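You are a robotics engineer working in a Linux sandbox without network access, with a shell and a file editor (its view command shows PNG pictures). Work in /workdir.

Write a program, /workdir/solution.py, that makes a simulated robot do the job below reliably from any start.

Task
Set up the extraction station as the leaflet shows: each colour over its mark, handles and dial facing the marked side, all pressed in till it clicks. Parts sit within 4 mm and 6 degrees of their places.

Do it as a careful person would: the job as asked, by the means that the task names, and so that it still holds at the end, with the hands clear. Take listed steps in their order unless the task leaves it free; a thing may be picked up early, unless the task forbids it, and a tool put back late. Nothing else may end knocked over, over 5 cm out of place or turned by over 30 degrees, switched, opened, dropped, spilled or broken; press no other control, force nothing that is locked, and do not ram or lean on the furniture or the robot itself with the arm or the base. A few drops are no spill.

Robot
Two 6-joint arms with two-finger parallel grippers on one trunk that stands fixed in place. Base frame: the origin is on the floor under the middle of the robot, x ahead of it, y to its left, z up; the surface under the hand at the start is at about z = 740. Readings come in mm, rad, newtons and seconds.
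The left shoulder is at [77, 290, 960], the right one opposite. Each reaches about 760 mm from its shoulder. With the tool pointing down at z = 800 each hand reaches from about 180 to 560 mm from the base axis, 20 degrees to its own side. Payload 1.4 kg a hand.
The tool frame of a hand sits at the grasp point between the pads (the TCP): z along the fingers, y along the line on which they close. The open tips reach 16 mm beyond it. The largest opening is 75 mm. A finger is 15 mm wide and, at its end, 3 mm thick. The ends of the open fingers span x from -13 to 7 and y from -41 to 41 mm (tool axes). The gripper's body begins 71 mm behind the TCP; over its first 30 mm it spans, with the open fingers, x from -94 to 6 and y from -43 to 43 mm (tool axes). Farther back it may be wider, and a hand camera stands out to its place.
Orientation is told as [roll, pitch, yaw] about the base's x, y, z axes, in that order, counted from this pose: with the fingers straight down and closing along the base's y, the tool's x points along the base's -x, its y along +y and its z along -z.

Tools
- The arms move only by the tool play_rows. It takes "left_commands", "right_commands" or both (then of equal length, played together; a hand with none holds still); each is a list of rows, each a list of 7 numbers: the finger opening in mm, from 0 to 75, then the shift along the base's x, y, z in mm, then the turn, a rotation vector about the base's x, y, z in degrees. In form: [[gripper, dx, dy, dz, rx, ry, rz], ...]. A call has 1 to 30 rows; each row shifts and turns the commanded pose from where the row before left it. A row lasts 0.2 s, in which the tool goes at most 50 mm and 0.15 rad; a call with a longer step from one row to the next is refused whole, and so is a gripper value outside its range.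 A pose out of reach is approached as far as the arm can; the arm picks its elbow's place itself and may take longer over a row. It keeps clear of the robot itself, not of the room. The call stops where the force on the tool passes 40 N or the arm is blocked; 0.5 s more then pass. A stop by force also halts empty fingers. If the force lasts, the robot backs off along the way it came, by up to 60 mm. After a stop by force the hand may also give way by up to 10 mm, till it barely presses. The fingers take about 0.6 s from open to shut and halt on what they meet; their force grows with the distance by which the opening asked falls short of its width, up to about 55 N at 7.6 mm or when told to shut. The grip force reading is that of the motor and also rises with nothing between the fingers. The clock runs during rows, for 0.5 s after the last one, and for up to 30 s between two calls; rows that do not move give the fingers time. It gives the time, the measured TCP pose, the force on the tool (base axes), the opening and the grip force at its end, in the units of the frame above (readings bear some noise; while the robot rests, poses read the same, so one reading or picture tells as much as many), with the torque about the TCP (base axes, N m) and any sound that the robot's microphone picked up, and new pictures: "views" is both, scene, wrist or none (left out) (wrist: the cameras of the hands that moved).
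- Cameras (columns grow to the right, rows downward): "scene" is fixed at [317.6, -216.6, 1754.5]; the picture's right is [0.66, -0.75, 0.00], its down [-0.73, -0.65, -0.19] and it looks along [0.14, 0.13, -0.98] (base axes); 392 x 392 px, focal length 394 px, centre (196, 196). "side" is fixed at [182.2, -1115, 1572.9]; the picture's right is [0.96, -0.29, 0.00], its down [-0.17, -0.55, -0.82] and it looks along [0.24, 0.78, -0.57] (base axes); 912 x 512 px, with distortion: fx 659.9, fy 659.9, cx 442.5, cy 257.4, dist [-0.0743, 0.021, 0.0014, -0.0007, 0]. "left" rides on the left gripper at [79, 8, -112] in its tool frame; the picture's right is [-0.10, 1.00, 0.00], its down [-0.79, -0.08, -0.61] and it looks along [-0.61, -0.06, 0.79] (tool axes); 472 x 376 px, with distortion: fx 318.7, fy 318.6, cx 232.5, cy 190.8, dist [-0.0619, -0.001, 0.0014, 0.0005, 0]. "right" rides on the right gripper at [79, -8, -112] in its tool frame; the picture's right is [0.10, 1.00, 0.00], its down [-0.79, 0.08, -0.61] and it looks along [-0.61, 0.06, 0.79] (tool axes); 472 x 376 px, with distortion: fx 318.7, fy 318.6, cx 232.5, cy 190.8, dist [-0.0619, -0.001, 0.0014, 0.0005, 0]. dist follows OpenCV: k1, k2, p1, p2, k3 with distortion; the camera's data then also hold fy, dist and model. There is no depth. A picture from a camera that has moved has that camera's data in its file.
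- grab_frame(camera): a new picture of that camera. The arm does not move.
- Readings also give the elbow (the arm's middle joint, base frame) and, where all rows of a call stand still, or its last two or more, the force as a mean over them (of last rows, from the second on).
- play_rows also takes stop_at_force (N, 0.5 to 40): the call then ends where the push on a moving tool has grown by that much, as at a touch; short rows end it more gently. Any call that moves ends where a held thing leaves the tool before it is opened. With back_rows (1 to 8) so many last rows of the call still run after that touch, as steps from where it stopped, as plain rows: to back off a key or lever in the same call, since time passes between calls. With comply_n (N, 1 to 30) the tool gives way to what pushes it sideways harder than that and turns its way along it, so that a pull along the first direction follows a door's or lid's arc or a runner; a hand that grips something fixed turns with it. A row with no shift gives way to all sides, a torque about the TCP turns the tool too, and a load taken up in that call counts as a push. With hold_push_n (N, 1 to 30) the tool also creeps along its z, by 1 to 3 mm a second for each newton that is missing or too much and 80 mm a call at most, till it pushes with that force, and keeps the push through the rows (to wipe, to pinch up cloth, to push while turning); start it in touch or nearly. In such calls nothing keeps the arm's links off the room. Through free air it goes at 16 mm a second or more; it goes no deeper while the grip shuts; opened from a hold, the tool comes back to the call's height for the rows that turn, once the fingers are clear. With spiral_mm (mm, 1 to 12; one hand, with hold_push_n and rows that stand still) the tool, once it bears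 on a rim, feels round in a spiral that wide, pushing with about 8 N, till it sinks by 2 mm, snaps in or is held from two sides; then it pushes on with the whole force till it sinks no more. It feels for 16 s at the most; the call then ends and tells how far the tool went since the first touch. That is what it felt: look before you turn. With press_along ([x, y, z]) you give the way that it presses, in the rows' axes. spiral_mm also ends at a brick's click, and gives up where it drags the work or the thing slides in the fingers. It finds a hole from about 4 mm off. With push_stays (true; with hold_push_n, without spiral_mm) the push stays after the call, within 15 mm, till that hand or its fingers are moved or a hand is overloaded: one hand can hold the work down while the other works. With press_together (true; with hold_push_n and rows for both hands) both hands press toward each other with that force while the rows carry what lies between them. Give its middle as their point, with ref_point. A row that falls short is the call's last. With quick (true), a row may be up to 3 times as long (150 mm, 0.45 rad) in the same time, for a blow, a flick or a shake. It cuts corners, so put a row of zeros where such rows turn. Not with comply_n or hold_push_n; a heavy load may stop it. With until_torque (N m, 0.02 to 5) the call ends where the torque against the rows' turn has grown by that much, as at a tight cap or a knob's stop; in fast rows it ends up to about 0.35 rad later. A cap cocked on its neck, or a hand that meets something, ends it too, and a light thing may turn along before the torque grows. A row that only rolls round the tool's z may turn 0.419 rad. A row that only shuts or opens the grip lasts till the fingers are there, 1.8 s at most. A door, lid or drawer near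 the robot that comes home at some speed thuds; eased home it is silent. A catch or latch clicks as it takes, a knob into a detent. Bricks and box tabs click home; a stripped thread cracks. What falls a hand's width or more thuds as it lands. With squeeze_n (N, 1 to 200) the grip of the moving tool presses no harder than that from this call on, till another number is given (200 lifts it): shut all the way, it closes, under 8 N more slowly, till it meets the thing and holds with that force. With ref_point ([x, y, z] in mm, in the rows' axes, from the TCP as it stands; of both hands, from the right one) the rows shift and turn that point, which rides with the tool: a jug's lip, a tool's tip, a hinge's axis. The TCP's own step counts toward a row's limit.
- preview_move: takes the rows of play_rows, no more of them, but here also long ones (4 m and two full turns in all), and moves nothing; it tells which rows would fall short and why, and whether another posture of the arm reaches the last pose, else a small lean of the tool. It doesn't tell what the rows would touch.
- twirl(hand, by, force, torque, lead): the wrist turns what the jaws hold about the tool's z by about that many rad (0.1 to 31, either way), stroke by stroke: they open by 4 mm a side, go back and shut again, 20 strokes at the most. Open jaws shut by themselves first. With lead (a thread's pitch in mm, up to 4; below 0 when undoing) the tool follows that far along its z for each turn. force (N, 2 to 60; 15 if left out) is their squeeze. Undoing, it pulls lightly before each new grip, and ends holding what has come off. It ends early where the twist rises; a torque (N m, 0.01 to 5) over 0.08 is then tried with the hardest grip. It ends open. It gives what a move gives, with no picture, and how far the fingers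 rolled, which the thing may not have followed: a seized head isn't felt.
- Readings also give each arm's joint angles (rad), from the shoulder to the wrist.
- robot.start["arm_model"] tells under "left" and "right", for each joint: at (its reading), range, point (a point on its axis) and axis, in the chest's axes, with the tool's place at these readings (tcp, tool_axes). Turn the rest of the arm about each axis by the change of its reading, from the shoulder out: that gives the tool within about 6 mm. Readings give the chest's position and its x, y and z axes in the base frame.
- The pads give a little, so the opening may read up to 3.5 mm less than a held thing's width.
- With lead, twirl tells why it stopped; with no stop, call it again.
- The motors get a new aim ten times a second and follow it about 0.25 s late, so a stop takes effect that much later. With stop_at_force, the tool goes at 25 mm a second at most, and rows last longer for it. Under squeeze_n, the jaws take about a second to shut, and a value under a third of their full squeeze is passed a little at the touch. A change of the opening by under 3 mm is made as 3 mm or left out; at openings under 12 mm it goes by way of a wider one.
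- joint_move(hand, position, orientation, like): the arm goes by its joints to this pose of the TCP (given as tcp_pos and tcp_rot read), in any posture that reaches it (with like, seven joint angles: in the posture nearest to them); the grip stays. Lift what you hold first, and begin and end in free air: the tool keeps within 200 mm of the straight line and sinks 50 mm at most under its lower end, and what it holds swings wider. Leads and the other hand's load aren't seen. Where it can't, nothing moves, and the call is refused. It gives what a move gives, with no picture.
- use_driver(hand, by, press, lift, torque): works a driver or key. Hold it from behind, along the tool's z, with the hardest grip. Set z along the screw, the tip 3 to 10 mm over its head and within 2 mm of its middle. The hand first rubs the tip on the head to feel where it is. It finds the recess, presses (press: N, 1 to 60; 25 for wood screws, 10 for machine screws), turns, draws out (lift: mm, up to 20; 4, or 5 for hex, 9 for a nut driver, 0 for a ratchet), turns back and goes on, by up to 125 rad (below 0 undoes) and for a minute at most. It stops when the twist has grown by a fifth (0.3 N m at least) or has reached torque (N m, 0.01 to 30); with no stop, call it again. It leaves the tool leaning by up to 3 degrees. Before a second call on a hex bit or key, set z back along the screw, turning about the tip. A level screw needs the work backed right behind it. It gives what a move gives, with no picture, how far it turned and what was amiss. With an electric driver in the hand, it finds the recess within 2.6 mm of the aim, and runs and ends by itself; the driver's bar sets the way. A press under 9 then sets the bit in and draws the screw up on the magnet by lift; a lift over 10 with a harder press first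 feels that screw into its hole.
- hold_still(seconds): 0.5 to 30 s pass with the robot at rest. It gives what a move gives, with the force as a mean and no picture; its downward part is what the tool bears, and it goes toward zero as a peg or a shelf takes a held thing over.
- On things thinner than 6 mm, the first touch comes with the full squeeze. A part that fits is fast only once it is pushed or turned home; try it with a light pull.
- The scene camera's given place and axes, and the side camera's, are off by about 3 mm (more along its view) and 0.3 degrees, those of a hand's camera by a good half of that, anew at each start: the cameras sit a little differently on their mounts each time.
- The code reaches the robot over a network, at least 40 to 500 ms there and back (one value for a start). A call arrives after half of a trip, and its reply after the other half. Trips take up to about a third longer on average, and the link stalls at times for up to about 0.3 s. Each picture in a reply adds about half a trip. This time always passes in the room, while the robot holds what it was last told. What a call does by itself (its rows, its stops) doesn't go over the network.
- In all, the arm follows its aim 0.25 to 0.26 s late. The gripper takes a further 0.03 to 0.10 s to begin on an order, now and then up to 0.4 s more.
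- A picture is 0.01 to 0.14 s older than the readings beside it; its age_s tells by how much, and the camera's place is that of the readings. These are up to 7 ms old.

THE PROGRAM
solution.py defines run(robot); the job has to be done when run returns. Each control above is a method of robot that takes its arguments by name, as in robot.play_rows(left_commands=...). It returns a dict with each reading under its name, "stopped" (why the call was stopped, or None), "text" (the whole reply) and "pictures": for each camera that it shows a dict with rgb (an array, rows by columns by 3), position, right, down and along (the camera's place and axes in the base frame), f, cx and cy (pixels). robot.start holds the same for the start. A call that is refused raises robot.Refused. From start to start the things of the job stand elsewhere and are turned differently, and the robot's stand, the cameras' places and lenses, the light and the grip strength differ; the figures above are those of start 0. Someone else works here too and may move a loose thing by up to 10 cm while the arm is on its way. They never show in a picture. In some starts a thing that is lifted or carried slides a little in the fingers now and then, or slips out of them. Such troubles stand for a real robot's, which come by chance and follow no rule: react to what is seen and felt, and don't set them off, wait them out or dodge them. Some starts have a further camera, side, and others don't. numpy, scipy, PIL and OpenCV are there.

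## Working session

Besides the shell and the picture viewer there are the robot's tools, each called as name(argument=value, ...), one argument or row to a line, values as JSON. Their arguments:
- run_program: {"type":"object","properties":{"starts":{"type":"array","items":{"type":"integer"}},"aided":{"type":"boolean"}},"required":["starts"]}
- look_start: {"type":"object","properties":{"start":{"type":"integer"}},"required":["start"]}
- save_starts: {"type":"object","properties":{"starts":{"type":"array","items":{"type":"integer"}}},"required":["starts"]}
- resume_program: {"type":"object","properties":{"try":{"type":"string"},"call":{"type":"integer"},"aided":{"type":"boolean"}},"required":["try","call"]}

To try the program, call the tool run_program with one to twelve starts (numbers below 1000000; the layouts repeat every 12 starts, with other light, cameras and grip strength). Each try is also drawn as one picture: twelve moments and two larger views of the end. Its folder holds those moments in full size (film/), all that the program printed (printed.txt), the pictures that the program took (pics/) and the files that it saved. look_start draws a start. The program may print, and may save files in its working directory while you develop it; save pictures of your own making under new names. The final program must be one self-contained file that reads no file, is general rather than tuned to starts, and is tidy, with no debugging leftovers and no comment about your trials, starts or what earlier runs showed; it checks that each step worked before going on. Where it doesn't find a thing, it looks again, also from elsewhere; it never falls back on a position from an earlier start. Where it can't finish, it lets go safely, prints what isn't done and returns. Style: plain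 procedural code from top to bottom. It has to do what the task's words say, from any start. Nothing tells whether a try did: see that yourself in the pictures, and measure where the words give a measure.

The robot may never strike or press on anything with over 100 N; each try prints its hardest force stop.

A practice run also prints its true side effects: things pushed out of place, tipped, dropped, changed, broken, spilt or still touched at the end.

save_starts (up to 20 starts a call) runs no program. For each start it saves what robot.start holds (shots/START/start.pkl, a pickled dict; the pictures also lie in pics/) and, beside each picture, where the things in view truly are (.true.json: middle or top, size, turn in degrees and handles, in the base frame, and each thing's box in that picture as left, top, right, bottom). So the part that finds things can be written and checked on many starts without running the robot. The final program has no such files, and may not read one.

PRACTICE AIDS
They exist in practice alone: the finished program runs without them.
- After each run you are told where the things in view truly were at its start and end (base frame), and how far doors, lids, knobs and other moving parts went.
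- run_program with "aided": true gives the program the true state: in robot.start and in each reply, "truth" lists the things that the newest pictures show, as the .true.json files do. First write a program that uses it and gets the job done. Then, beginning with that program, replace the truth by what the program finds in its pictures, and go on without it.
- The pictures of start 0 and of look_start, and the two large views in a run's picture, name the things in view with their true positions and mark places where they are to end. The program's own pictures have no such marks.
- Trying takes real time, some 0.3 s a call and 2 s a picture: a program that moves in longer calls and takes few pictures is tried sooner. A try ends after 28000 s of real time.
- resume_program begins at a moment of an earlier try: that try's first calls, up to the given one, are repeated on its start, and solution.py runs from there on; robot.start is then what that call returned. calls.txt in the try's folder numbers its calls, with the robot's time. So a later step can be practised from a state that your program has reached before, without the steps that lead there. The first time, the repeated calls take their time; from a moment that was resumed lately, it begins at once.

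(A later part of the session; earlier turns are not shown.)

```bash
cd /workdir; ls; wc -l src/*.py; cat src/a_vision.py
```

```text
an1.py
an10.py
an11.py
an12.py
an13.py
an14.py
an15.py
an16.py
an17.py
an18.py
an19.py
an2.py
an20.py
an21.py
an22.py
an23.py
an24.py
an3.py
an4.py
an5.py
an6.py
an7.py
an8.py
an9.py
build.py
cal1.py
cal2.py
cal3.py
cal4.py
crop.py
dev.py
ds1.pkl
ds1.py
ds2.pkl
ds2.py
fin.py
geo.py
hdr.py
kin.py
lay.py
lib.py
mont.py
pics
raw.py
runs
shots
show.py
solution.py
src
src_v1
src_v2
src_v3
src_v4
start0
sub.py
summ.py
t1.py
t2.py
t_search.py
tank_obs.pkl
top.py
tr.py
v
vis.py
  315 src/a_vision.py
  154 src/b_models.py
  214 src/c_arm.py
   52 src/d_debug.py
  719 src/e_steps.py
  105 src/old_e_steps.py
  182 src/old_x_main.py
   50 src/x_lid.py
  182 src/x_main.py
   24 src/x_probe.py
   45 src/x_settle.py
   39 src/x_spiral.py
   33 src/x_test1.py
   23 src/x_turn.py
 2137 total
"""Sets up the extraction station: rack, tubes, top, stopcocks, cartridges, gauge.

Poses are 4 x 4 matrices in mm. A thing's frame has its origin under its middle, X toward the
blue end and Z up; marks, handles and dial face its -Y. An arm's readings are off by some degrees,
so each arm keeps its own map of the things and works from what its camera sees from close by.
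"""
from itertools import permutations

import cv2
import numpy as np
from scipy.ndimage import map_coordinates
from scipy.spatial.transform import Rotation

X, Y, Z = np.eye(3)
RED, YELLOW, BLUE, COLOUR, LIGHT, DARK, EDGE = range(7)
COLOURS = ('red', 'yellow', 'blue')
STATIONS = (-48, 0, 48)
BENCH = 740.0
inv, norm = np.linalg.inv, np.linalg.norm


# ---------------------------------------------------------------- geometry

def unit(v):
    return v / (norm(v, axis=-1, keepdims=True) + 1e-12)


def turn(v):
    return Rotation.from_rotvec(v).as_matrix()


def frame(p=(0, 0, 0), R=np.eye(3)):
    T = np.eye(4)
    T[:3, :3], T[:3, 3] = R, p
    return T


def flat(p, yaw=0.0):
    return frame(p, turn(Z * np.radians(yaw)))


def apply(T, p):
    return np.asarray(p, float) @ T[:3, :3].T + T[:3, 3]


def heading(T):
    return np.degrees(np.arctan2(T[1, 0], T[0, 0]))


def twist(A, B):
    """The shift and the turn, in base axes, that lead from pose A to pose B."""
    return np.r_[B[:3, 3] - A[:3, 3], Rotation.from_matrix(B[:3, :3] @ A[:3, :3].T).as_rotvec()]


def twisted(T, d):
    return frame(T[:3, 3] + d[:3], turn(d[3:]) @ T[:3, :3])


def corners(lo, hi):
    return np.array([(x, y, z) for x in (lo[0], hi[0]) for y in (lo[1], hi[1]) for z in (lo[2], hi[2])], float)


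# ---------------------------------------------------------------- pictures

def make_view(picture):
    rgb = picture['rgb'].astype(np.float32)
    r, g, b = np.moveaxis(rgb, 2, 0)
    hues = [r - np.maximum(g, b), np.minimum(r, g) - b, b - np.maximum(r, g)]
    light = .7 * r + .3 * g
    axes = np.array([picture['right'], picture['down'], picture['along']], float).T
    return dict(T=frame(picture['position'], Rotation.from_matrix(axes).as_matrix()),
                rgb=picture['rgb'],  #DBG
                f=np.array([picture['f'], picture.get('fy', picture['f'])]),
                c=np.array([picture['cx'], picture['cy']]),
                dist=np.array(picture.get('dist', np.zeros(5)), float),
                maps=np.array(hues + [np.max(hues, 0), light, -light, light]),
                value=rgb.max(2), free=np.ones(light.shape, np.uint8))


def project(view, p):
    c = apply(inv(view['T']), p)
    z = np.maximum(c[..., 2], 1.0)
    x, y = np.clip(c[..., 0] / z, -1.3, 1.3), np.clip(c[..., 1] / z, -1.3, 1.3)
    k1, k2, p1, p2, k3 = view['dist']
    r = x * x + y * y
    s = 1 + r * (k1 + r * (k2 + r * k3))
    u = x * s + 2 * p1 * x * y + p2 * (r + 2 * x * x)
    v = y * s + 2 * p2 * x * y + p1 * (r + 2 * y * y)
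    return np.stack([u, v], -1) * view['f'] + view['c']


def in_sight(view, uv):
    h, w = view['free'].shape
    u, v = np.round(uv[..., 0]).astype(int), np.round(uv[..., 1]).astype(int)
    return (u > 2) & (u < w - 3) & (v > 2) & (v < h - 3) & (view['free'][v.clip(0, h - 1), u.clip(0, w - 1)] > 0)


def covered(view, bodies, margin=3):
    """The view without what lies behind these convex bodies, each given by its corners."""
    free = view['free'].copy()
    for body in bodies:
        hull = cv2.convexHull(np.round(project(view, body)).astype(np.int32))
        cv2.fillConvexPoly(free, hull, 0)
        cv2.polylines(free, [hull], True, 0, 2 * margin)
    return dict(view, free=free)


def gripper_bodies(H, opening):
    tip = [(7.5, 0, 16), (7.5, 1.5, 16), (-6, 0, 17), (8, 6.2, -13), (8, 0, -13), (-24, 0, -13)]
    root = tip[3:] + [(8, 23.4, -54), (8, 25, -70), (8, 0, -70), (-50, 0, -44)]
    bodies = [(np.array(part) + Y * opening / 2) * [1, side, 1] for part in (tip, root) for side in (-1, 1)]
    return [apply(H, body) for body in bodies + [corners((-20, -60, -80), (8, 60, -58))]]


# ---------------------------------------------------------------- contours
# A contour point is a row: place (3), tangent (3), the way to the side on which its channel
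# reads higher (3), channel, shown. A model gives, for an eye in its frame, such rows and the
# solids that may hide them: boxes (low, high) and upright cylinders (x, y, radius, z0, z1).

def contour(p, tangent, inward, channel, shown=True):
    k = len(p)
    return np.column_stack([p, np.broadcast_to(tangent, (k, 3)), np.broadcast_to(inward, (k, 3)),
                            np.full(k, channel), np.broadcast_to(shown, k)])


def line(a, b, inward, channel, shown=True, k=8):
    a, b = np.array(a, float), np.array(b, float)
    return contour(a + np.outer((np.arange(k) + 1) / (k + 1), b - a), unit(b - a), inward, channel, shown)


def spokes(k, axis=Z):
    t = (np.arange(k) + .5) * 2 * np.pi / k
    return np.outer(np.cos(t), X) + np.outer(np.sin(t), np.cross(axis, X))


def circle(centre, r, side, channel, k=24, axis=Z, shown=True):
    e = spokes(k, axis)
    return contour(centre + r * e, np.cross(axis, e), side * e, channel, shown)


def rim(eye, centre, r, up, channel, half=1, k=20):
    """The near (half 1) or far (half -1) arc of a circle round an upright cylinder."""
    e = spokes(k)
    return contour(centre + r * e, np.cross(Z, e), up * Z, channel, half * (e @ unit((eye - centre) * [1, 1, 0])) > .3)


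def flanks(eye, foot, r, z0, z1, channel, k=6):
    """The two straight outlines of an upright cylinder."""
    d = (eye - foot) * [1, 1, 0]
    s = min(r / norm(d), .9)
    sides = [s * unit(d) + side * np.sqrt(1 - s * s) * np.cross(Z, unit(d)) for side in (-1, 1)]
    return np.vstack([line(foot + r * e + z0 * Z, foot + r * e + z1 * Z, -e, channel, k=k) for e in sides])


def outline(eye, lo, hi, channel, trim=0.0, k=10):
    """The level edges of a box that bound it as seen from the eye."""
    box, out = np.array([lo, hi], float), []
    for axis, side in ((0, -1), (0, 1), (1, -1), (1, 1)):
        a, b, inward = box[1].copy(), box[1].copy(), -side * np.eye(3)[axis]
        a[axis] = b[axis] = box[(side + 1) // 2, axis]
        a[1 - axis], b[1 - axis] = box[0, 1 - axis] + trim, box[1, 1 - axis] - trim
        if side * (eye[axis] - a[axis]) > 0:
            a[2], b[2], inward = box[0, 2], box[0, 2], Z
        out.append(line(a, b, inward, channel, k=k))
    return np.vstack(out)


def joined(*pieces):
    """One model made of several, each given as (model, place)."""
    def model(eye):
        rows, solids = [], []
        for piece, place in pieces:
            place = np.array(place, float)
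            c, s = piece(eye - place)
            rows.append(c + np.r_[place, np.zeros(8)])
            solids += [b + (place if len(b) == 2 else place[[0, 1, 0, 2, 2]] * [1, 1, 0, 1, 1]) for b in map(np.array, s)]
        return np.vstack(rows), solids
    return model


def obstacle(model):
    """A model that only hides things."""
    return lambda eye: (np.zeros((0, 11)), model(eye)[1])


def hidden(eye, p, solids):
    d = eye - p + 1e-9
    length, out = norm(d, axis=1), np.zeros(len(p), bool)
    for solid in solids:
        if len(solid) == 2:
            a, b = (solid[0] - p) / d, (solid[1] - p) / d
            t0, t1 = np.minimum(a, b).max(1), np.maximum(a, b).min(1)
        else:
            x, y, r, z0, z1 = solid
            o, dd = p[:, :2] - [x, y], (d[:, :2] ** 2).sum(1)
            mid = -(o * d[:, :2]).sum(1) / dd
            half = np.sqrt(np.maximum(mid ** 2 - ((o ** 2).sum(1) - r * r) / dd, 0))
            a, b = (z0 - p[:, 2]) / d[:, 2], (z1 - p[:, 2]) / d[:, 2]
            t0, t1 = np.maximum(mid - half, np.minimum(a, b)), np.minimum(mid + half, np.maximum(a, b))
        out |= (t0 < 1) & ((t1 > t0) & (t0 * length > 3) | ((t1 - np.maximum(t0, 0)) * length > 6))
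    return out


# ---------------------------------------------------------------- fitting

def find_edges(view, model, T, reach):
    """Looks across the model's contours, up to reach pixels, for the steps that they should show."""
    eye = apply(inv(T), view['T'][:3, 3])
    c, solids = model(eye)
    c = c[c[:, 10] > 0]
    uv = project(view, apply(T, c[:, :3]))
    along = unit(project(view, apply(T, c[:, :3] + .1 * c[:, 3:6])) - uv)
    across = along[:, ::-1] * [1, -1]
    side = ((project(view, apply(T, c[:, :3] + c[:, 6:9])) - uv) * across).sum(1)
    keep = in_sight(view, uv) & (np.abs(side) > .1) & ~hidden(eye, c[:, :3], solids)
    c, uv, along, across = c[keep], uv[keep], along[keep], (across * np.sign(side)[:, None])[keep]
    s = np.arange(-reach - 1.5, reach + 1.51, .5)
    grid = uv[:, None, None] + s[:, None, None] * across[:, None, None] + np.c_[[-1, 0, 1]] * along[:, None, None]
    channel = np.broadcast_to(c[:, 9, None, None], grid.shape[:3])
    profile = map_coordinates(view['maps'], [channel, grid[..., 1], grid[..., 0]], order=1, mode='nearest').mean(2)
    level = map_coordinates(view['value'], [grid[:, 2:-2, 1, 1], grid[:, 2:-2, 1, 0]], order=1, mode='nearest')
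    step = (profile[:, 4:] + profile[:, 3:-1] - profile[:, 1:-3] - profile[:, :-4]) / 2
    step = np.where(c[:, 9:10] == EDGE, np.abs(step), step)
    contrast, s, i = step / (level + 20), s[2:-2], np.arange(len(c))
    peak = (step[:, 1:-1] >= step[:, :-2]) & (step[:, 1:-1] > step[:, 2:]) & in_sight(view, grid[:, 3:-3, 1])
    k = np.argmax(peak * np.minimum(contrast[:, 1:-1], .25) * np.exp(-.5 * (s[1:-1] / reach) ** 2), 1) + 1
    before, at, after = step[i, k - 1], step[i, k], step[i, k + 1]
    weight = peak[i, k - 1] * np.clip((contrast[i, k] - .03) / .07, 0, 1)
    offset = np.where(weight > 0, s[k] + .25 * (before - after) / np.minimum(before - 2 * at + after, -1e-6), 0)
    return c[:, :3], uv + offset[:, None] * across, across, weight


def fit(view, model, T0, spread=(25, 25, 25, 6, 6, 15), reaches=(11, 8, 5, 3, 2, 2), pivot=(0, 0, 0)):
    """Moves the model from T0 onto the picture's edges; spread (mm, degrees) is how far off T0 may be.

    Gives the pose, the share of the contour points in sight that were met, and their number."""
    def pose(d):
        R = turn(d[3:])
        return T0 @ frame(pivot - R @ pivot + d[:3], R)

    def miss(d):
        return ((project(view, apply(pose(d), points)) - uv) * across).sum(1)

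    prior = np.diag(1 / np.r_[spread[:3], np.radians(spread[3:])] ** 2)
    d = np.zeros(6)
    for reach in reaches:
        points, uv, across, weight = find_edges(view, model, pose(d), reach)
        if weight.sum() < 6:
            return T0, 0.0, 0
        for scale in (reach / 2, reach / 3, reach / 4):
            e = miss(d)
            A = np.array([(miss(d + h) - e) / h.sum() for h in np.diag([.01] * 3 + [1e-4] * 3)]).T
            w = weight / (1 + (e / scale) ** 2) ** 2 / scale ** 2
            d = d - np.linalg.solve(A.T @ (A * w[:, None]) + prior, A.T @ (w * e) + prior @ d)
    met = weight * (np.abs(miss(d)) < 1)
    return pose(d), met.mean(), met.sum()


def spot_maps(view):
    """For each channel that spots use, how clearly each free pixel shows it, from 0 to 1."""
    hues = view['maps'][:LIGHT] / (view['value'] + 20)
    hues = (hues - np.median(hues, axis=(1, 2), keepdims=True).clip(0) - .1) / .15
    dark = (.8 - view['maps'][LIGHT] / np.median(view['maps'][LIGHT][view['free'] > 0])) / .15
    return {channel: (np.clip(m, 0, 1) * view['free']).astype(np.float32)
            for channel, m in [*enumerate(hues), (DARK, dark)]}


def spread_out(layer, channel, sigma):
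    layer = cv2.GaussianBlur(layer, (0, 0), sigma)
    return layer if channel == DARK else np.sqrt(np.minimum(layer, .4) / .4)


def aligned(view, spots, T, span=30):
    """T, moved by up to span mm across the line of sight to where its spots look most right."""
    maps = spot_maps(view)
    scale = view['f'][0] / max(apply(inv(view['T']), T[:3, 3])[2], 50)
    ticks = np.linspace(-span, span, 41) * scale
    du, dv = np.meshgrid(ticks, ticks)
    layers = {channel: spread_out(maps[channel], channel, 6 * scale) for channel in {spot[3] for spot in spots}}
    score = 0
    for x, y, z, channel, weight in spots:
        u, v = project(view, apply(T, (x, y, z)))
        score = score + weight * map_coordinates(layers[channel], [v + dv, u + du], order=1)
    k = np.argmax(score)
    return frame(view['T'][:3, :3] @ [du.flat[k], dv.flat[k], 0] / scale) @ T


def search(view, spots, centre, span, level, count):
    """Upright poses round a centre at which a thing's spots (x, y, z, channel, weight) look right."""
    cell, pad = 3.0, 45
    n = int(span / cell)
    ticks = np.arange(-n - pad, n + pad + 1) * cell
    gx, gy = np.meshgrid(centre[0] + ticks, centre[1] + ticks, indexing='ij')
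    maps = spot_maps(view)
    found = []
    for floor in (level - 22, level, level + 22):
        layers = {}
        for z, channel in {spot[2:4] for spot in spots}:
            uv = project(view, np.dstack([gx, gy, np.full_like(gx, floor + z)])).astype(np.float32)
            layers[z, channel] = spread_out(cv2.remap(maps[channel], uv[..., 0], uv[..., 1], cv2.INTER_LINEAR), channel, 7 / cell)
        for yaw in range(-180, 180, 6):
            score = 0
            for x, y, z, channel, weight in spots:
                i, j = np.round(apply(flat((0, 0, 0), yaw), (x, y, 0))[:2] / cell).astype(int) + pad
                score = score + weight * layers[z, channel][i:i + 2 * n + 1, j:j + 2 * n + 1]
            for _ in range(2):
                i, j = np.unravel_index(score.argmax(), score.shape)
                found.append((score[i, j], flat((gx[i + pad, j + pad], gy[i + pad, j + pad], floor), yaw)))
                score[max(i - 15, 0):i + 16, max(j - 15, 0):j + 16] = -9
    poses = []
    for score, T in sorted(found, key=lambda f: -f[0]):
        if score > .9 and len(poses) < count and all(
                norm(twist(T, other) * [1, 1, .3, 0, 0, 100]) > 25 for other in poses):
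            poses.append(T)
    return poses
```

```bash
cd /workdir; cat src/b_models.py
```

```text
# ---------------------------------------------------------------- the things

PORT = np.array([113, 0, 50.5])


def port_model(eye):
    foot = PORT * [1, 1, 0]
    c = [rim(eye, PORT, 8.5, -1, YELLOW, -1), flanks(eye, foot, 8.5, 41.2, 50.5, YELLOW, 3),
         rim(eye, foot + 41.2 * Z, 8.5, 1, YELLOW),
         circle(PORT - 1.5 * Z, 3.3, -1, DARK, 12, shown=spokes(12) @ unit((eye - PORT) * [1, 1, 0]) < 0),
         outline(eye, (84, -11.5, 23.8), (125, 11.5, 41.1), DARK, 2, 6)]
    return np.vstack(c), [(113, 0, 8.5, 41.2, 47.6), ((84, -11.5, 23.8), (125, 11.5, 41.1))]


def tank_model(eye):
    port, solids = port_model(eye)
    c = [port, outline(eye, (-84, -42, 2), (84, 42, 92), EDGE, 2, 8)]
    for colour, x in enumerate(STATIONS):
        x0, x1, y, z0, z1 = x - 12.1, x + 12.1, -42.2, 9.4, 22
        c += [line((x0, y, z0), (x1, y, z0), Z, colour), line((x0, y, z1), (x1, y, z1), -Z, colour),
              line((x0, y, z0), (x0, y, z1), X, colour, k=5), line((x1, y, z0), (x1, y, z1), -X, colour, k=5)]
    c += [circle(np.array([x, y, .5]), 7, -1, DARK, 12) for x in (-74, 74) for y in (-33, 33)]
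    a, b = np.array([-108, 0, 33]), np.array([-90, 0, 33])
    e = unit(np.cross(X, eye - a))
    c += [line(a + side * 3.6 * e, b + side * 3.6 * e, -side * e, YELLOW, k=6) for side in (-1, 1)]
    return np.vstack(c), solids


def rack_model(eye):
    c = [outline(eye, (-72.5, -25, 36.7), (72.5, 25, 42.2), LIGHT, 9), outline(eye, (-76.5, -34, 0), (76.5, 34, 5), LIGHT, 9)]
    for colour, x in enumerate(STATIONS):
        centre = np.array([x, 0, 42.2])
        c += [circle(centre, 13, -1, colour, 32), circle(centre, 9.2, 1, colour, 32)]
    for foot in (-24 * X, 24 * X):
        c += [flanks(eye, foot, 5.8, 44, 76, DARK), rim(eye, foot + 42.2 * Z, 5.8, 1, DARK, k=12),
              rim(eye, foot + 80 * Z, 4.6, -1, DARK, -1, k=12)]
    return np.vstack(c), [(-24, 0, 6.3, 42.2, 80), (24, 0, 6.3, 42.2, 80), ((-72.5, -25, 36.7), (72.5, 25, 42.2)),
                          ((-72, -20, 4), (-66, 20, 41)), ((66, -20, 4), (72, 20, 41))]


def top_model(eye):
    c = [outline(eye, (-85, -43, 12), (85, 43, 20), LIGHT, 6)]
    for colour, x in enumerate(STATIONS):
        centre = np.array([x, 0, 37])
        if unit(eye - centre)[2] > .25:
            c += [circle(centre, 11.3, -1, colour, 32), circle(centre, 7.4, 1, colour, 32), circle(centre, 3, -1, DARK, 12)]
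    for side in (-1, 1):
        c += [line((-68, 13 * side, 37), (68, 13 * side, 37), -side * Y, LIGHT, side * eye[1] > 30),
              line((-79, 43 * side, 20), (79, 43 * side, 20), -side * Y, LIGHT, side * eye[1] > 90)]
        peg = np.array([72 * side, 30 * np.sign(eye[1]), 0])
        for angle in (-1, 1):
            e = turn(angle * Z) @ unit((eye - peg) * [1, 1, 0])
            c.append(line(peg + 2.2 * e, peg + 5.3 * e + 4 * Z, -e, DARK, k=7))
    return np.vstack(c), [((-68, -13, 20), (68, 13, 37)), ((-84, -42, 13), (84, 42, 19))]


def block_model(eye):
    return outline(eye, (-66, -88, 0), (66, 88, 26), DARK, 8, 16), [((-65, -87, 1), (65, 87, 25.5))]


def band(eye, r, z0, z1, colour, k=6):
    return np.vstack([flanks(eye, 0 * Z, r, z0, z1, colour, k), rim(eye, z0 * Z, r, 1, colour)])


def tube_model(eye, colour):
    return np.vstack([band(eye, 8.1, 52.4, 70, colour), rim(eye, 70 * Z, 8.1, -1, colour),
                      flanks(eye, 0 * Z, 8.1, 14, 50, LIGHT)]), [(0, 0, 8.2, 8, 75)]


def cartridge_model(eye, colour):
    return np.vstack([band(eye, 7.8, 42.3, 57.9, colour), rim(eye, 57.9 * Z, 7.8, -1, colour),
                      circle(66 * Z, 6.4, 1, LIGHT, 16), rim(eye, 66 * Z, 9.3, -1, LIGHT, -1),
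                      flanks(eye, 0 * Z, 7.6, 9, 42, LIGHT, 10), rim(eye, 8.5 * Z, 7.6, 1, LIGHT)]), [(0, 0, 7.5, 9, 63)]


def stopcock_model(eye, colour):
    lo, hi = np.array([-2.1, -15.8, 9.4]), np.array([2.1, -10.2, 26.5])
    c = [band(eye, 6.9, 26.5, 34.7, colour, 4), rim(eye, 34.7 * Z, 6.9, -1, colour, -1), flanks(eye, 0 * Z, 7, 9, 20, EDGE, 5),
         *[line((3.85 * side, -6.5, 18), (3.85 * side, -10, 18), -side * X, colour, k=3) for side in (-1, 1)],
         outline(eye, lo, hi, colour, .5, 3)]
    for p in corners(lo, hi)[::2]:
        out = np.sign(p - (lo + hi) / 2) * [1, 1, 0]
        facing = out * (eye - p) > 0
        c.append(line(p, p + Z * (9 if out[1] < 0 else 5), -unit(out), colour, facing[0] != facing[1], 6))
    return np.vstack(c), [(0, 0, 6.9, 8, 33), (lo, hi)]


def gauge_model(eye, colour):
    centre = 41 * Z
    lean = spokes(32, Y) @ unit(eye - centre)
    return np.vstack([circle(centre - 8.5 * Y, 18, -1, LIGHT, 32, Y, eye[1] < -20),
                      circle(centre + 7.4 * Y, 19.6, -1, DARK, 32, Y, lean * eye[1] < -.15 * abs(eye[1])),
                      circle(centre - 8.5 * Y, 19.2, -1, DARK, 32, Y, lean * eye[1] > .15 * abs(eye[1])),
                      *[line((6.9 * side, -4, 10), (6.9 * side, -4, 18), -side * X, YELLOW, k=6) for side in (-1, 1)]
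                      ]), [((-16, -7, 30), (16, 7, 52))]


# For each kind of part: its model, radius and length; over its foot, the height of its colour and of
# the grip; in the stand, its row, its foot's height and its hole's radius; at the station, what takes
# it, its foot's height there, how deep it goes in, how far it may stand proud before it is pressed, and
# the opening with which the fingers leave it.
PARTS = {kind: dict(zip('model r length band grip row foot hole host seat depth proud leave'.split(), values)) for kind, values in dict(
    tube=(tube_model, 8.1, 75, 61, 73, 22, 12, 8.6, 'rack', 4.0, 38, 5, 20),
    stopcock=(stopcock_model, 6.9, 35, 31, 31, -66, 18, 3.0, 'top', 29.0, 8, 5, 34),
    cartridge=(cartridge_model, 7.8, 66, 50, 48, -22, 4, 8.3, 'top', 55.7, 8, 10, 34),
    gauge=(gauge_model, 19.8, 61, 41, 50, 66, 18, 3.3, 'tank', 42.6, 8, 5, 45)).items()}


FACING = ('stopcock', 'gauge')


def turns(part):
    """The turns, in degrees, from which to look for a part's front."""
    return (0, -12, 12, -24, 24) if part['kind'] in FACING else (0,)


def part_model(part):
    return lambda eye: part['model'](eye, part['colour'])


def hole_model(part):
    return lambda eye: (circle((26 - part['foot']) * Z, part['hole'], -1, DARK, 16), [])


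def part_bodies(part):
    """The corners of the boxes that the part takes up."""
    boxes = [(20, 9, 21, 61), (7, 8, 8, 21), (3, 3, 0, 8)] if part['kind'] == 'gauge' else [(part['r'], part['r'], 0, part['length'])]
    return [corners((-x, -y, z0), (x, y, z1)) for x, y, z0, z1 in boxes]


def seat_of(part):
    return np.array([PORT[0] if part['kind'] == 'gauge' else STATIONS[part['colour']], 0, part['seat']])


def full_stock():
    return [dict(spec, kind=kind, colour=COLOUR, at='stand', place=np.array([x, spec['row'], spec['foot']]))
            for kind, spec in PARTS.items() for x in ([0] if kind == 'gauge' else [-44, 0, 44])]


def stand_model(parts):
    return joined((block_model, 0 * Z), *[((part_model if p['at'] == 'stand' else hole_model)(p), p['place']) for p in parts])


def stand_spots(parts):
    spots = [(*p['place'][:2], p['foot'] + p['band'], p['colour'], .5) for p in parts if p['at'] == 'stand' and p['kind'] != 'gauge']
    spots += [(x, y, 20, DARK, .25) for x in (-58, -22, 22, 58) for y in (-80, -44, 0, 44, 80)]
    return spots + [(x, y, 20, DARK, -.15) for x in (-84, 84) for y in (-60, 0, 60)] + [
        (x, y, 20, DARK, -.15) for x in (-40, 0, 40) for y in (-115, 110)]


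def ring_spots(y, z):
    return [(x, y, z, colour, 1) for colour, x in enumerate(STATIONS)]
```

```bash
cd /workdir; cat src/c_arm.py; cat src/d_debug.py
```

```text
# ---------------------------------------------------------------- the arms
# The joints are springs with friction: each trails its aim by LAG, on the side it came from.
# Every path is therefore aimed that much ahead, and a push is made by aiming past the stop.

JOINTS = [0, 1, 3, 4, 5, 6]
LAG = np.array([6, 13, 12, 9, 7, 10]) * 1e-3  # rad
STIFFNESS = np.array([80, 80, 80, 10, 10, 10]) * 1e3  # N mm per rad
DOWN = np.diag([-1., 1, -1])
SIDE = dict(left=1, right=-1)
SCALE = np.array([1, 1, 1, 200, 200, 200])  # weighs a turn against a shift
S = {}  # the robot, its last reply, and under each hand's name that arm's state


class Trouble(Exception):
    """A step can't be finished."""


def tool(p, pitch, yaw):
    """A hand at p whose fingers lean by pitch toward the heading yaw."""
    return frame(p, Rotation.from_euler('yz', [-pitch, yaw], degrees=True).as_matrix() @ DOWN)


def raised(T, height):
    return frame(Z * height) @ T


def reading(hand):
    reply = S['reply']
    return frame(reply[hand + '_tcp_pos'], Rotation.from_euler('xyz', reply[hand + '_tcp_rot']).as_matrix() @ DOWN)


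def pose(hand):
    """The hand's reading, with the lean taken out that its camera has shown it to have."""
    return twisted(reading(hand), np.r_[0, 0, 0, S[hand]['skew']])


def as_read(hand, T):
    return twisted(T, np.r_[0, 0, 0, -S[hand]['skew']])


def angles(hand):
    return np.array(S['reply'][hand + '_joint angles'])[JOINTS]


def width(hand):
    return S['reply'][hand + '_width']


def chain(hand, q):
    """The tool's pose and Jacobian at these joint angles."""
    model, T, axes, points = S[hand]['model'], S['chest'], [], []
    for j, angle in zip(JOINTS, q):
        axis, point = unit(np.array(model['axis'][j])), np.array(model['point'][j])
        axes.append(T[:3, :3] @ axis)
        points.append(apply(T, point))
        R = turn(axis * (angle - model['at'][j]))
        T = T @ frame(point - R @ point, R)
    T = T @ frame(model['tcp'], Rotation.from_matrix(np.array(model['tool_axes']).T).as_matrix())
    return T, np.hstack([np.cross(axes, T[:3, 3] - np.array(points)), axes]).T


def solve(hand, T, q=None):
    """Joint angles and Jacobian for a pose, or the nearest within the joints' range, and whether it is reached with ease."""
    def damped(A):
        return np.linalg.solve(A.T @ A + 30 * np.eye(6), A.T @ e)

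    low, high = np.array(S[hand]['model']['range'])[JOINTS].T + [[.05, .05, .25, .05, .05, .05], [-.05] * 6]
    q = np.clip(angles(hand) if q is None else q, low, high)
    for _ in range(40):
        at, J = chain(hand, q)
        e, A = twist(at, as_read(hand, T)) * SCALE, J * SCALE[:, None]
        step = damped(A)
        step = damped(A * ~((q <= low) & (step < 0) | (q >= high) & (step > 0)))
        if np.abs(step).max() < 5e-5:
            break
        q = np.clip(q + step * min(1, .3 / np.abs(step).max()), low, high)
    return q, J, norm(e) < 1 and q[2] > .53


def within_reach(hand, T):
    """T, drawn toward the shoulder as far as it takes for the arm to get there."""
    inward = unit((apply(S['chest'], S[hand]['model']['point'][0]) - T[:3, 3]) * [1, 1, 0])
    return next((near for near in (frame(k * inward) @ T for k in range(0, 120, 10)) if solve(hand, near)[2]), T)


def call(name, **arguments):
    try:
        S['reply'] = getattr(S['robot'], name)(**arguments)
    except S['robot'].Refused as refusal:
        raise Trouble('a move was refused (%s)' % refusal)
    S['snapped'] |= 'heard: snap' in S['reply']['text']
    dbg_call(name, arguments)  #DBG
    return S['reply']


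def jump(hand, T):
    """Goes a short way by the joints, which also makes the arm's aim known."""
    T = as_read(hand, T)
    rot = Rotation.from_matrix(T[:3, :3] @ DOWN).as_euler('xyz')
    call('joint_move', hand=hand, position=T[:3, 3].tolist(), orientation=rot.tolist(), like=list(S['reply'][hand + '_joint angles']))
    S[hand].update(aim=T, lag=np.zeros(6))


def aim_at(hand, T, J, longest=48):
    """The rows that take the aim to where it holds the hand at T, with the force that it is to bring to bear."""
    arm = S[hand]
    wrench = np.r_[arm['force'], np.cross(T[:3, :3] @ arm['lever'], arm['force'])]
    aim = twisted(as_read(hand, T), arm['bias'] + J @ (arm['lag'] + J.T @ wrench / STIFFNESS))
    step, arm['aim'] = twist(arm['aim'], aim), aim
    n = int(max(norm(step[:3]) / longest, norm(step[3:]) / min(.145, longest / 150))) + 1
    return [[float(arm['opening']), *(step[:3] / n).tolist(), *np.degrees(step[3:] / n).tolist()]] * n


def bearing(hand, T, force, lever=None, pace=8):
    """The rows after which a hand resting at T bears on a point of its frame with this force."""
    S[hand].update(force=np.array(force, float), lever=S[hand]['lever'] if lever is None else lever)
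    return aim_at(hand, T, solve(hand, T)[1], pace)


def play(hand, rows):
    """Plays the rows, and sees to it that they were played out and that the hand still has its load."""
    arm = S[hand]
    for k in range(0, len(rows), 30):
        reply = call('play_rows', **{hand + '_commands': rows[k:k + 30]})
        halt = reply['stopped'] or 'out of reach' in reply['text'] and 'the %s hand fell short' % hand
        if halt or arm['load'] and width(hand) < arm['gripped'] - 4:
            arm.update(aim=reading(hand), lag=np.zeros(6))
            call('hold_still', seconds=.5)
            if arm['load'] and width(hand) < arm['gripped'] - 4:
                halt = 'what the %s hand held slipped out' % hand
                if isinstance(arm['load'], str):
                    T = pose(hand) @ arm['held']
                    S['map'][arm['load']] = flat((*T[:2, 3], BENCH), heading(T))
                dbg('SLIP at', pose(hand)[:3, 3], tn(arm['load']))  #DBG
                arm.update(load=None, force=0 * Z)
            jump(hand, pose(hand))
            raise Trouble(halt or 'the grip gave way')


def move(hand, *legs):
    """Goes straight through the legs, each a pose and a pace in mm per row, as nearly as the joints allow."""
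    arm, rows, start = S[hand], [], pose(hand)
    q = solve(hand, start)[0]
    for goal, pace in legs:
        d = twist(start, goal)
        n = int(max(norm(d[:3]) / pace, norm(d[3:]) / min(.12, pace / 150))) + 1
        for k in range(1, n + 1):
            T, before = twisted(start, d * k / n), q
            q, J, reached = solve(hand, T, q)
            nearest = T if reached else twisted(chain(hand, q)[0], np.r_[0, 0, 0, arm['skew']])
            if norm(twist(nearest, T) * SCALE) > 40:
                play(hand, rows)
                raise Trouble('the %s hand does not reach that far' % hand)
            dbg('   clipped', six(twist(T, nearest))) if norm(twist(nearest, T) * SCALE) > 3 else None  #DBG
            arm['lag'] = np.where(np.abs(q - before) > .003 / n, np.sign(q - before) * LAG, arm['lag'])
            rows += aim_at(hand, nearest, J)
        start = goal
    play(hand, rows)


def grip(hand, opening):
    S[hand]['opening'] = opening
    play(hand, [[float(opening)] + [0.0] * 6] * 2)
    S[hand]['gripped'] = width(hand)


def run_up(hand, T):
    """The legs by which every joint comes to T moving as it would to go on downward."""
    J = solve(hand, T)[1]
    rate = np.linalg.solve(J, [0, 0, -1, 0, 0, 0])
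    sign = np.where(np.abs(rate) > 1e-4, np.sign(rate), 1)
    start = twisted(T, -J @ (sign * np.maximum(np.abs(rate) * 22, [.016, .03, .03, .03, .016, .016])))
    return [(start, 25)] * 3 + [(T, 4)]


def settle(hand, T, within=1.5, tries=3):
    """Comes to rest at T, always from the same side, and learns how far off the aim that ends."""
    most = np.array([7, 7, 9, .03, .03, .03])
    for _ in range(tries):
        move(hand, *run_up(hand, T))
        e = twist(pose(hand), T)
        S[hand]['bias'] = np.clip(S[hand]['bias'] + .7 * e, -most, most)
        dbg('settle', hand, six(e), 'bias', six(S[hand]['bias']))  #DBG
        if norm(e * [1, 1, .4, 40, 40, 20]) < within:
            break


def snap(hand):
    """A new picture from that hand's camera, without what its fingers hide; H is the hand's pose in it."""
    picture = S['robot'].grab_frame(camera=hand)['pictures'][hand]
    view = make_view(picture)
    H = twisted(view['T'] @ inv(S[hand]['mount']), np.r_[0, 0, 0, S[hand]['skew']])
    view = covered(dict(view, T=H @ frame(-S[hand]['middle'] * Y) @ S[hand]['mount'], H=H), gripper_bodies(H, width(hand)), 5)
    dbg_view(hand, view, picture)  #DBG
    return view


def levelled(hand, H, T):
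    """T stands upright in truth, so its lean as seen from H is the hand's: takes it out of both."""
    R = turn(np.cross(T[:3, 2], Z))
    S[hand]['skew'] = Rotation.from_matrix(R @ turn(S[hand]['skew'])).as_rotvec()
    return frame(H[:3, 3] - R @ H[:3, 3], R) @ T


def wake(robot):
    start = robot.start
    if dbg_resume(robot): return  #DBG
    S.update(robot=robot, reply=start, snapped=False, chest=frame(start['chest position'], np.array(start['chest axes']).T))
    for hand in SIDE:
        S[hand] = dict(model=start['arm_model'][hand], mount=inv(reading(hand)) @ make_view(start['pictures'][hand])['T'],
                       aim=reading(hand), lag=np.zeros(6), bias=np.zeros(6), skew=np.zeros(3),
                       force=np.zeros(3), lever=np.zeros(3), opening=75, middle=0.0, load=None, gripped=0.0)


import pickle, re, os
np.set_printoptions(precision=1, suppress=True, linewidth=220)
LOG = []
DBG = open('dbg.txt', 'w')
import builtins
def print(*a, **k):
    builtins.print(*a, **k)
    if 'file' not in k: builtins.print(*a, file=DBG, flush=True)
def dbg(*a):
    print('[%d %.0fs]' % (len(LOG), S['reply']['time_s']), *[('%.2f' % x if isinstance(x, (float, np.floating)) else x) for x in a], flush=True, file=DBG)
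def dbg_call(name, arguments):
    r = S['reply']
    LOG.append(dict(name=name, args=arguments, reply={k: v for k, v in r.items() if k != 'pictures'},
                    state={h: {k: v for k, v in S[h].items() if k in ('aim', 'lag', 'bias', 'skew')} for h in SIDE}))
    extra = [l for l in r['text'].split('\n') if l.strip() and not re.match(r'(left_|right_|time_s|chest |\w+ joints allow)', l)]
    if r['stopped'] or extra: dbg('   !', r['stopped'], extra)
VIEWS = []
def dbg_view(hand, view, picture):
    view['id'] = len(VIEWS)
    ok, jpg = cv2.imencode('.png', picture['rgb'])
    VIEWS.append(dict(hand=hand, picture=dict(picture, rgb=jpg), H=view['H'], T=view['T'], width=width(hand), call=len(LOG), truth=S['reply'].get('truth')))
def dbg_save():
    pickle.dump((LOG, VIEWS), open('log.pkl', 'wb'))
def truth(name):
    return [(t['centre'], t['yaw'], t['tilt']) for t in S['reply'].get('truth', []) if name in t['name']]
STATE = None
def dbg_resume(robot):
    if STATE is None: return False
    import base64
    S.update(pickle.loads(base64.b64decode(STATE)))
    S.update(robot=robot)
    for p in S['parts']: p.update(PARTS[p['kind']])
    for h in SIDE: S[h].setdefault('bias', np.zeros(6))
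    for h in SIDE:
        if isinstance(S[h]['load'], dict): S[h]['load'] = [p for p in S['parts'] if p['at'] == 'hand'][0]
    return True
def dbg_mark(tag):
    pickle.dump(dict({k: v for k, v in S.items() if k not in ('robot',)}, parts=[dict(p, model=None) for p in S['parts']], reply={k: v for k, v in S['reply'].items() if k != 'pictures'}, mark=tag), open('state_%s.pkl' % tag, 'wb'))
    dbg('=====', tag, 'calls so far', len(LOG) + len(VIEWS))
def dbg_fit(view, name, T, share, met):
    VIEWS[view['id']].setdefault('fits', []).append((name, T, share, met, [dict(p, model=None) for p in S['parts']], list(S['done'])))
    dbg('  see #%d' % view['id'], name, T[:3, 3], 'rpy', Rotation.from_matrix(T[:3, :3]).as_euler('xyz', degrees=True), share, int(met))
def tn(part):
    if isinstance(part, str): return truth(dict(rack='rack', top='tank top', tank='vacuum tank', stand='stand')[part])
    return truth('gauge' if part['kind'] == 'gauge' else COLOURS[part['colour']] + dict(tube=' fraction', stopcock=' stop', cartridge=' sorb')[part['kind']])
def rpy(T): return Rotation.from_matrix(T[:3, :3]).as_euler('xyz', degrees=True)
def six(d): return np.r_[d[:3], np.degrees(d[3:])]
def dbg_skip(step): return step in S['done'] if isinstance(step, str) else step['at'] == step['host']
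def dbg_try(view, name, guess, wide):
    VIEWS[view['id']].setdefault('tries', []).append((name, guess, wide, [dict(p, model=None) for p in S['parts']], list(S['done']), S['right']['load'], cv2.imencode('.png', view['free'])[1]))
```

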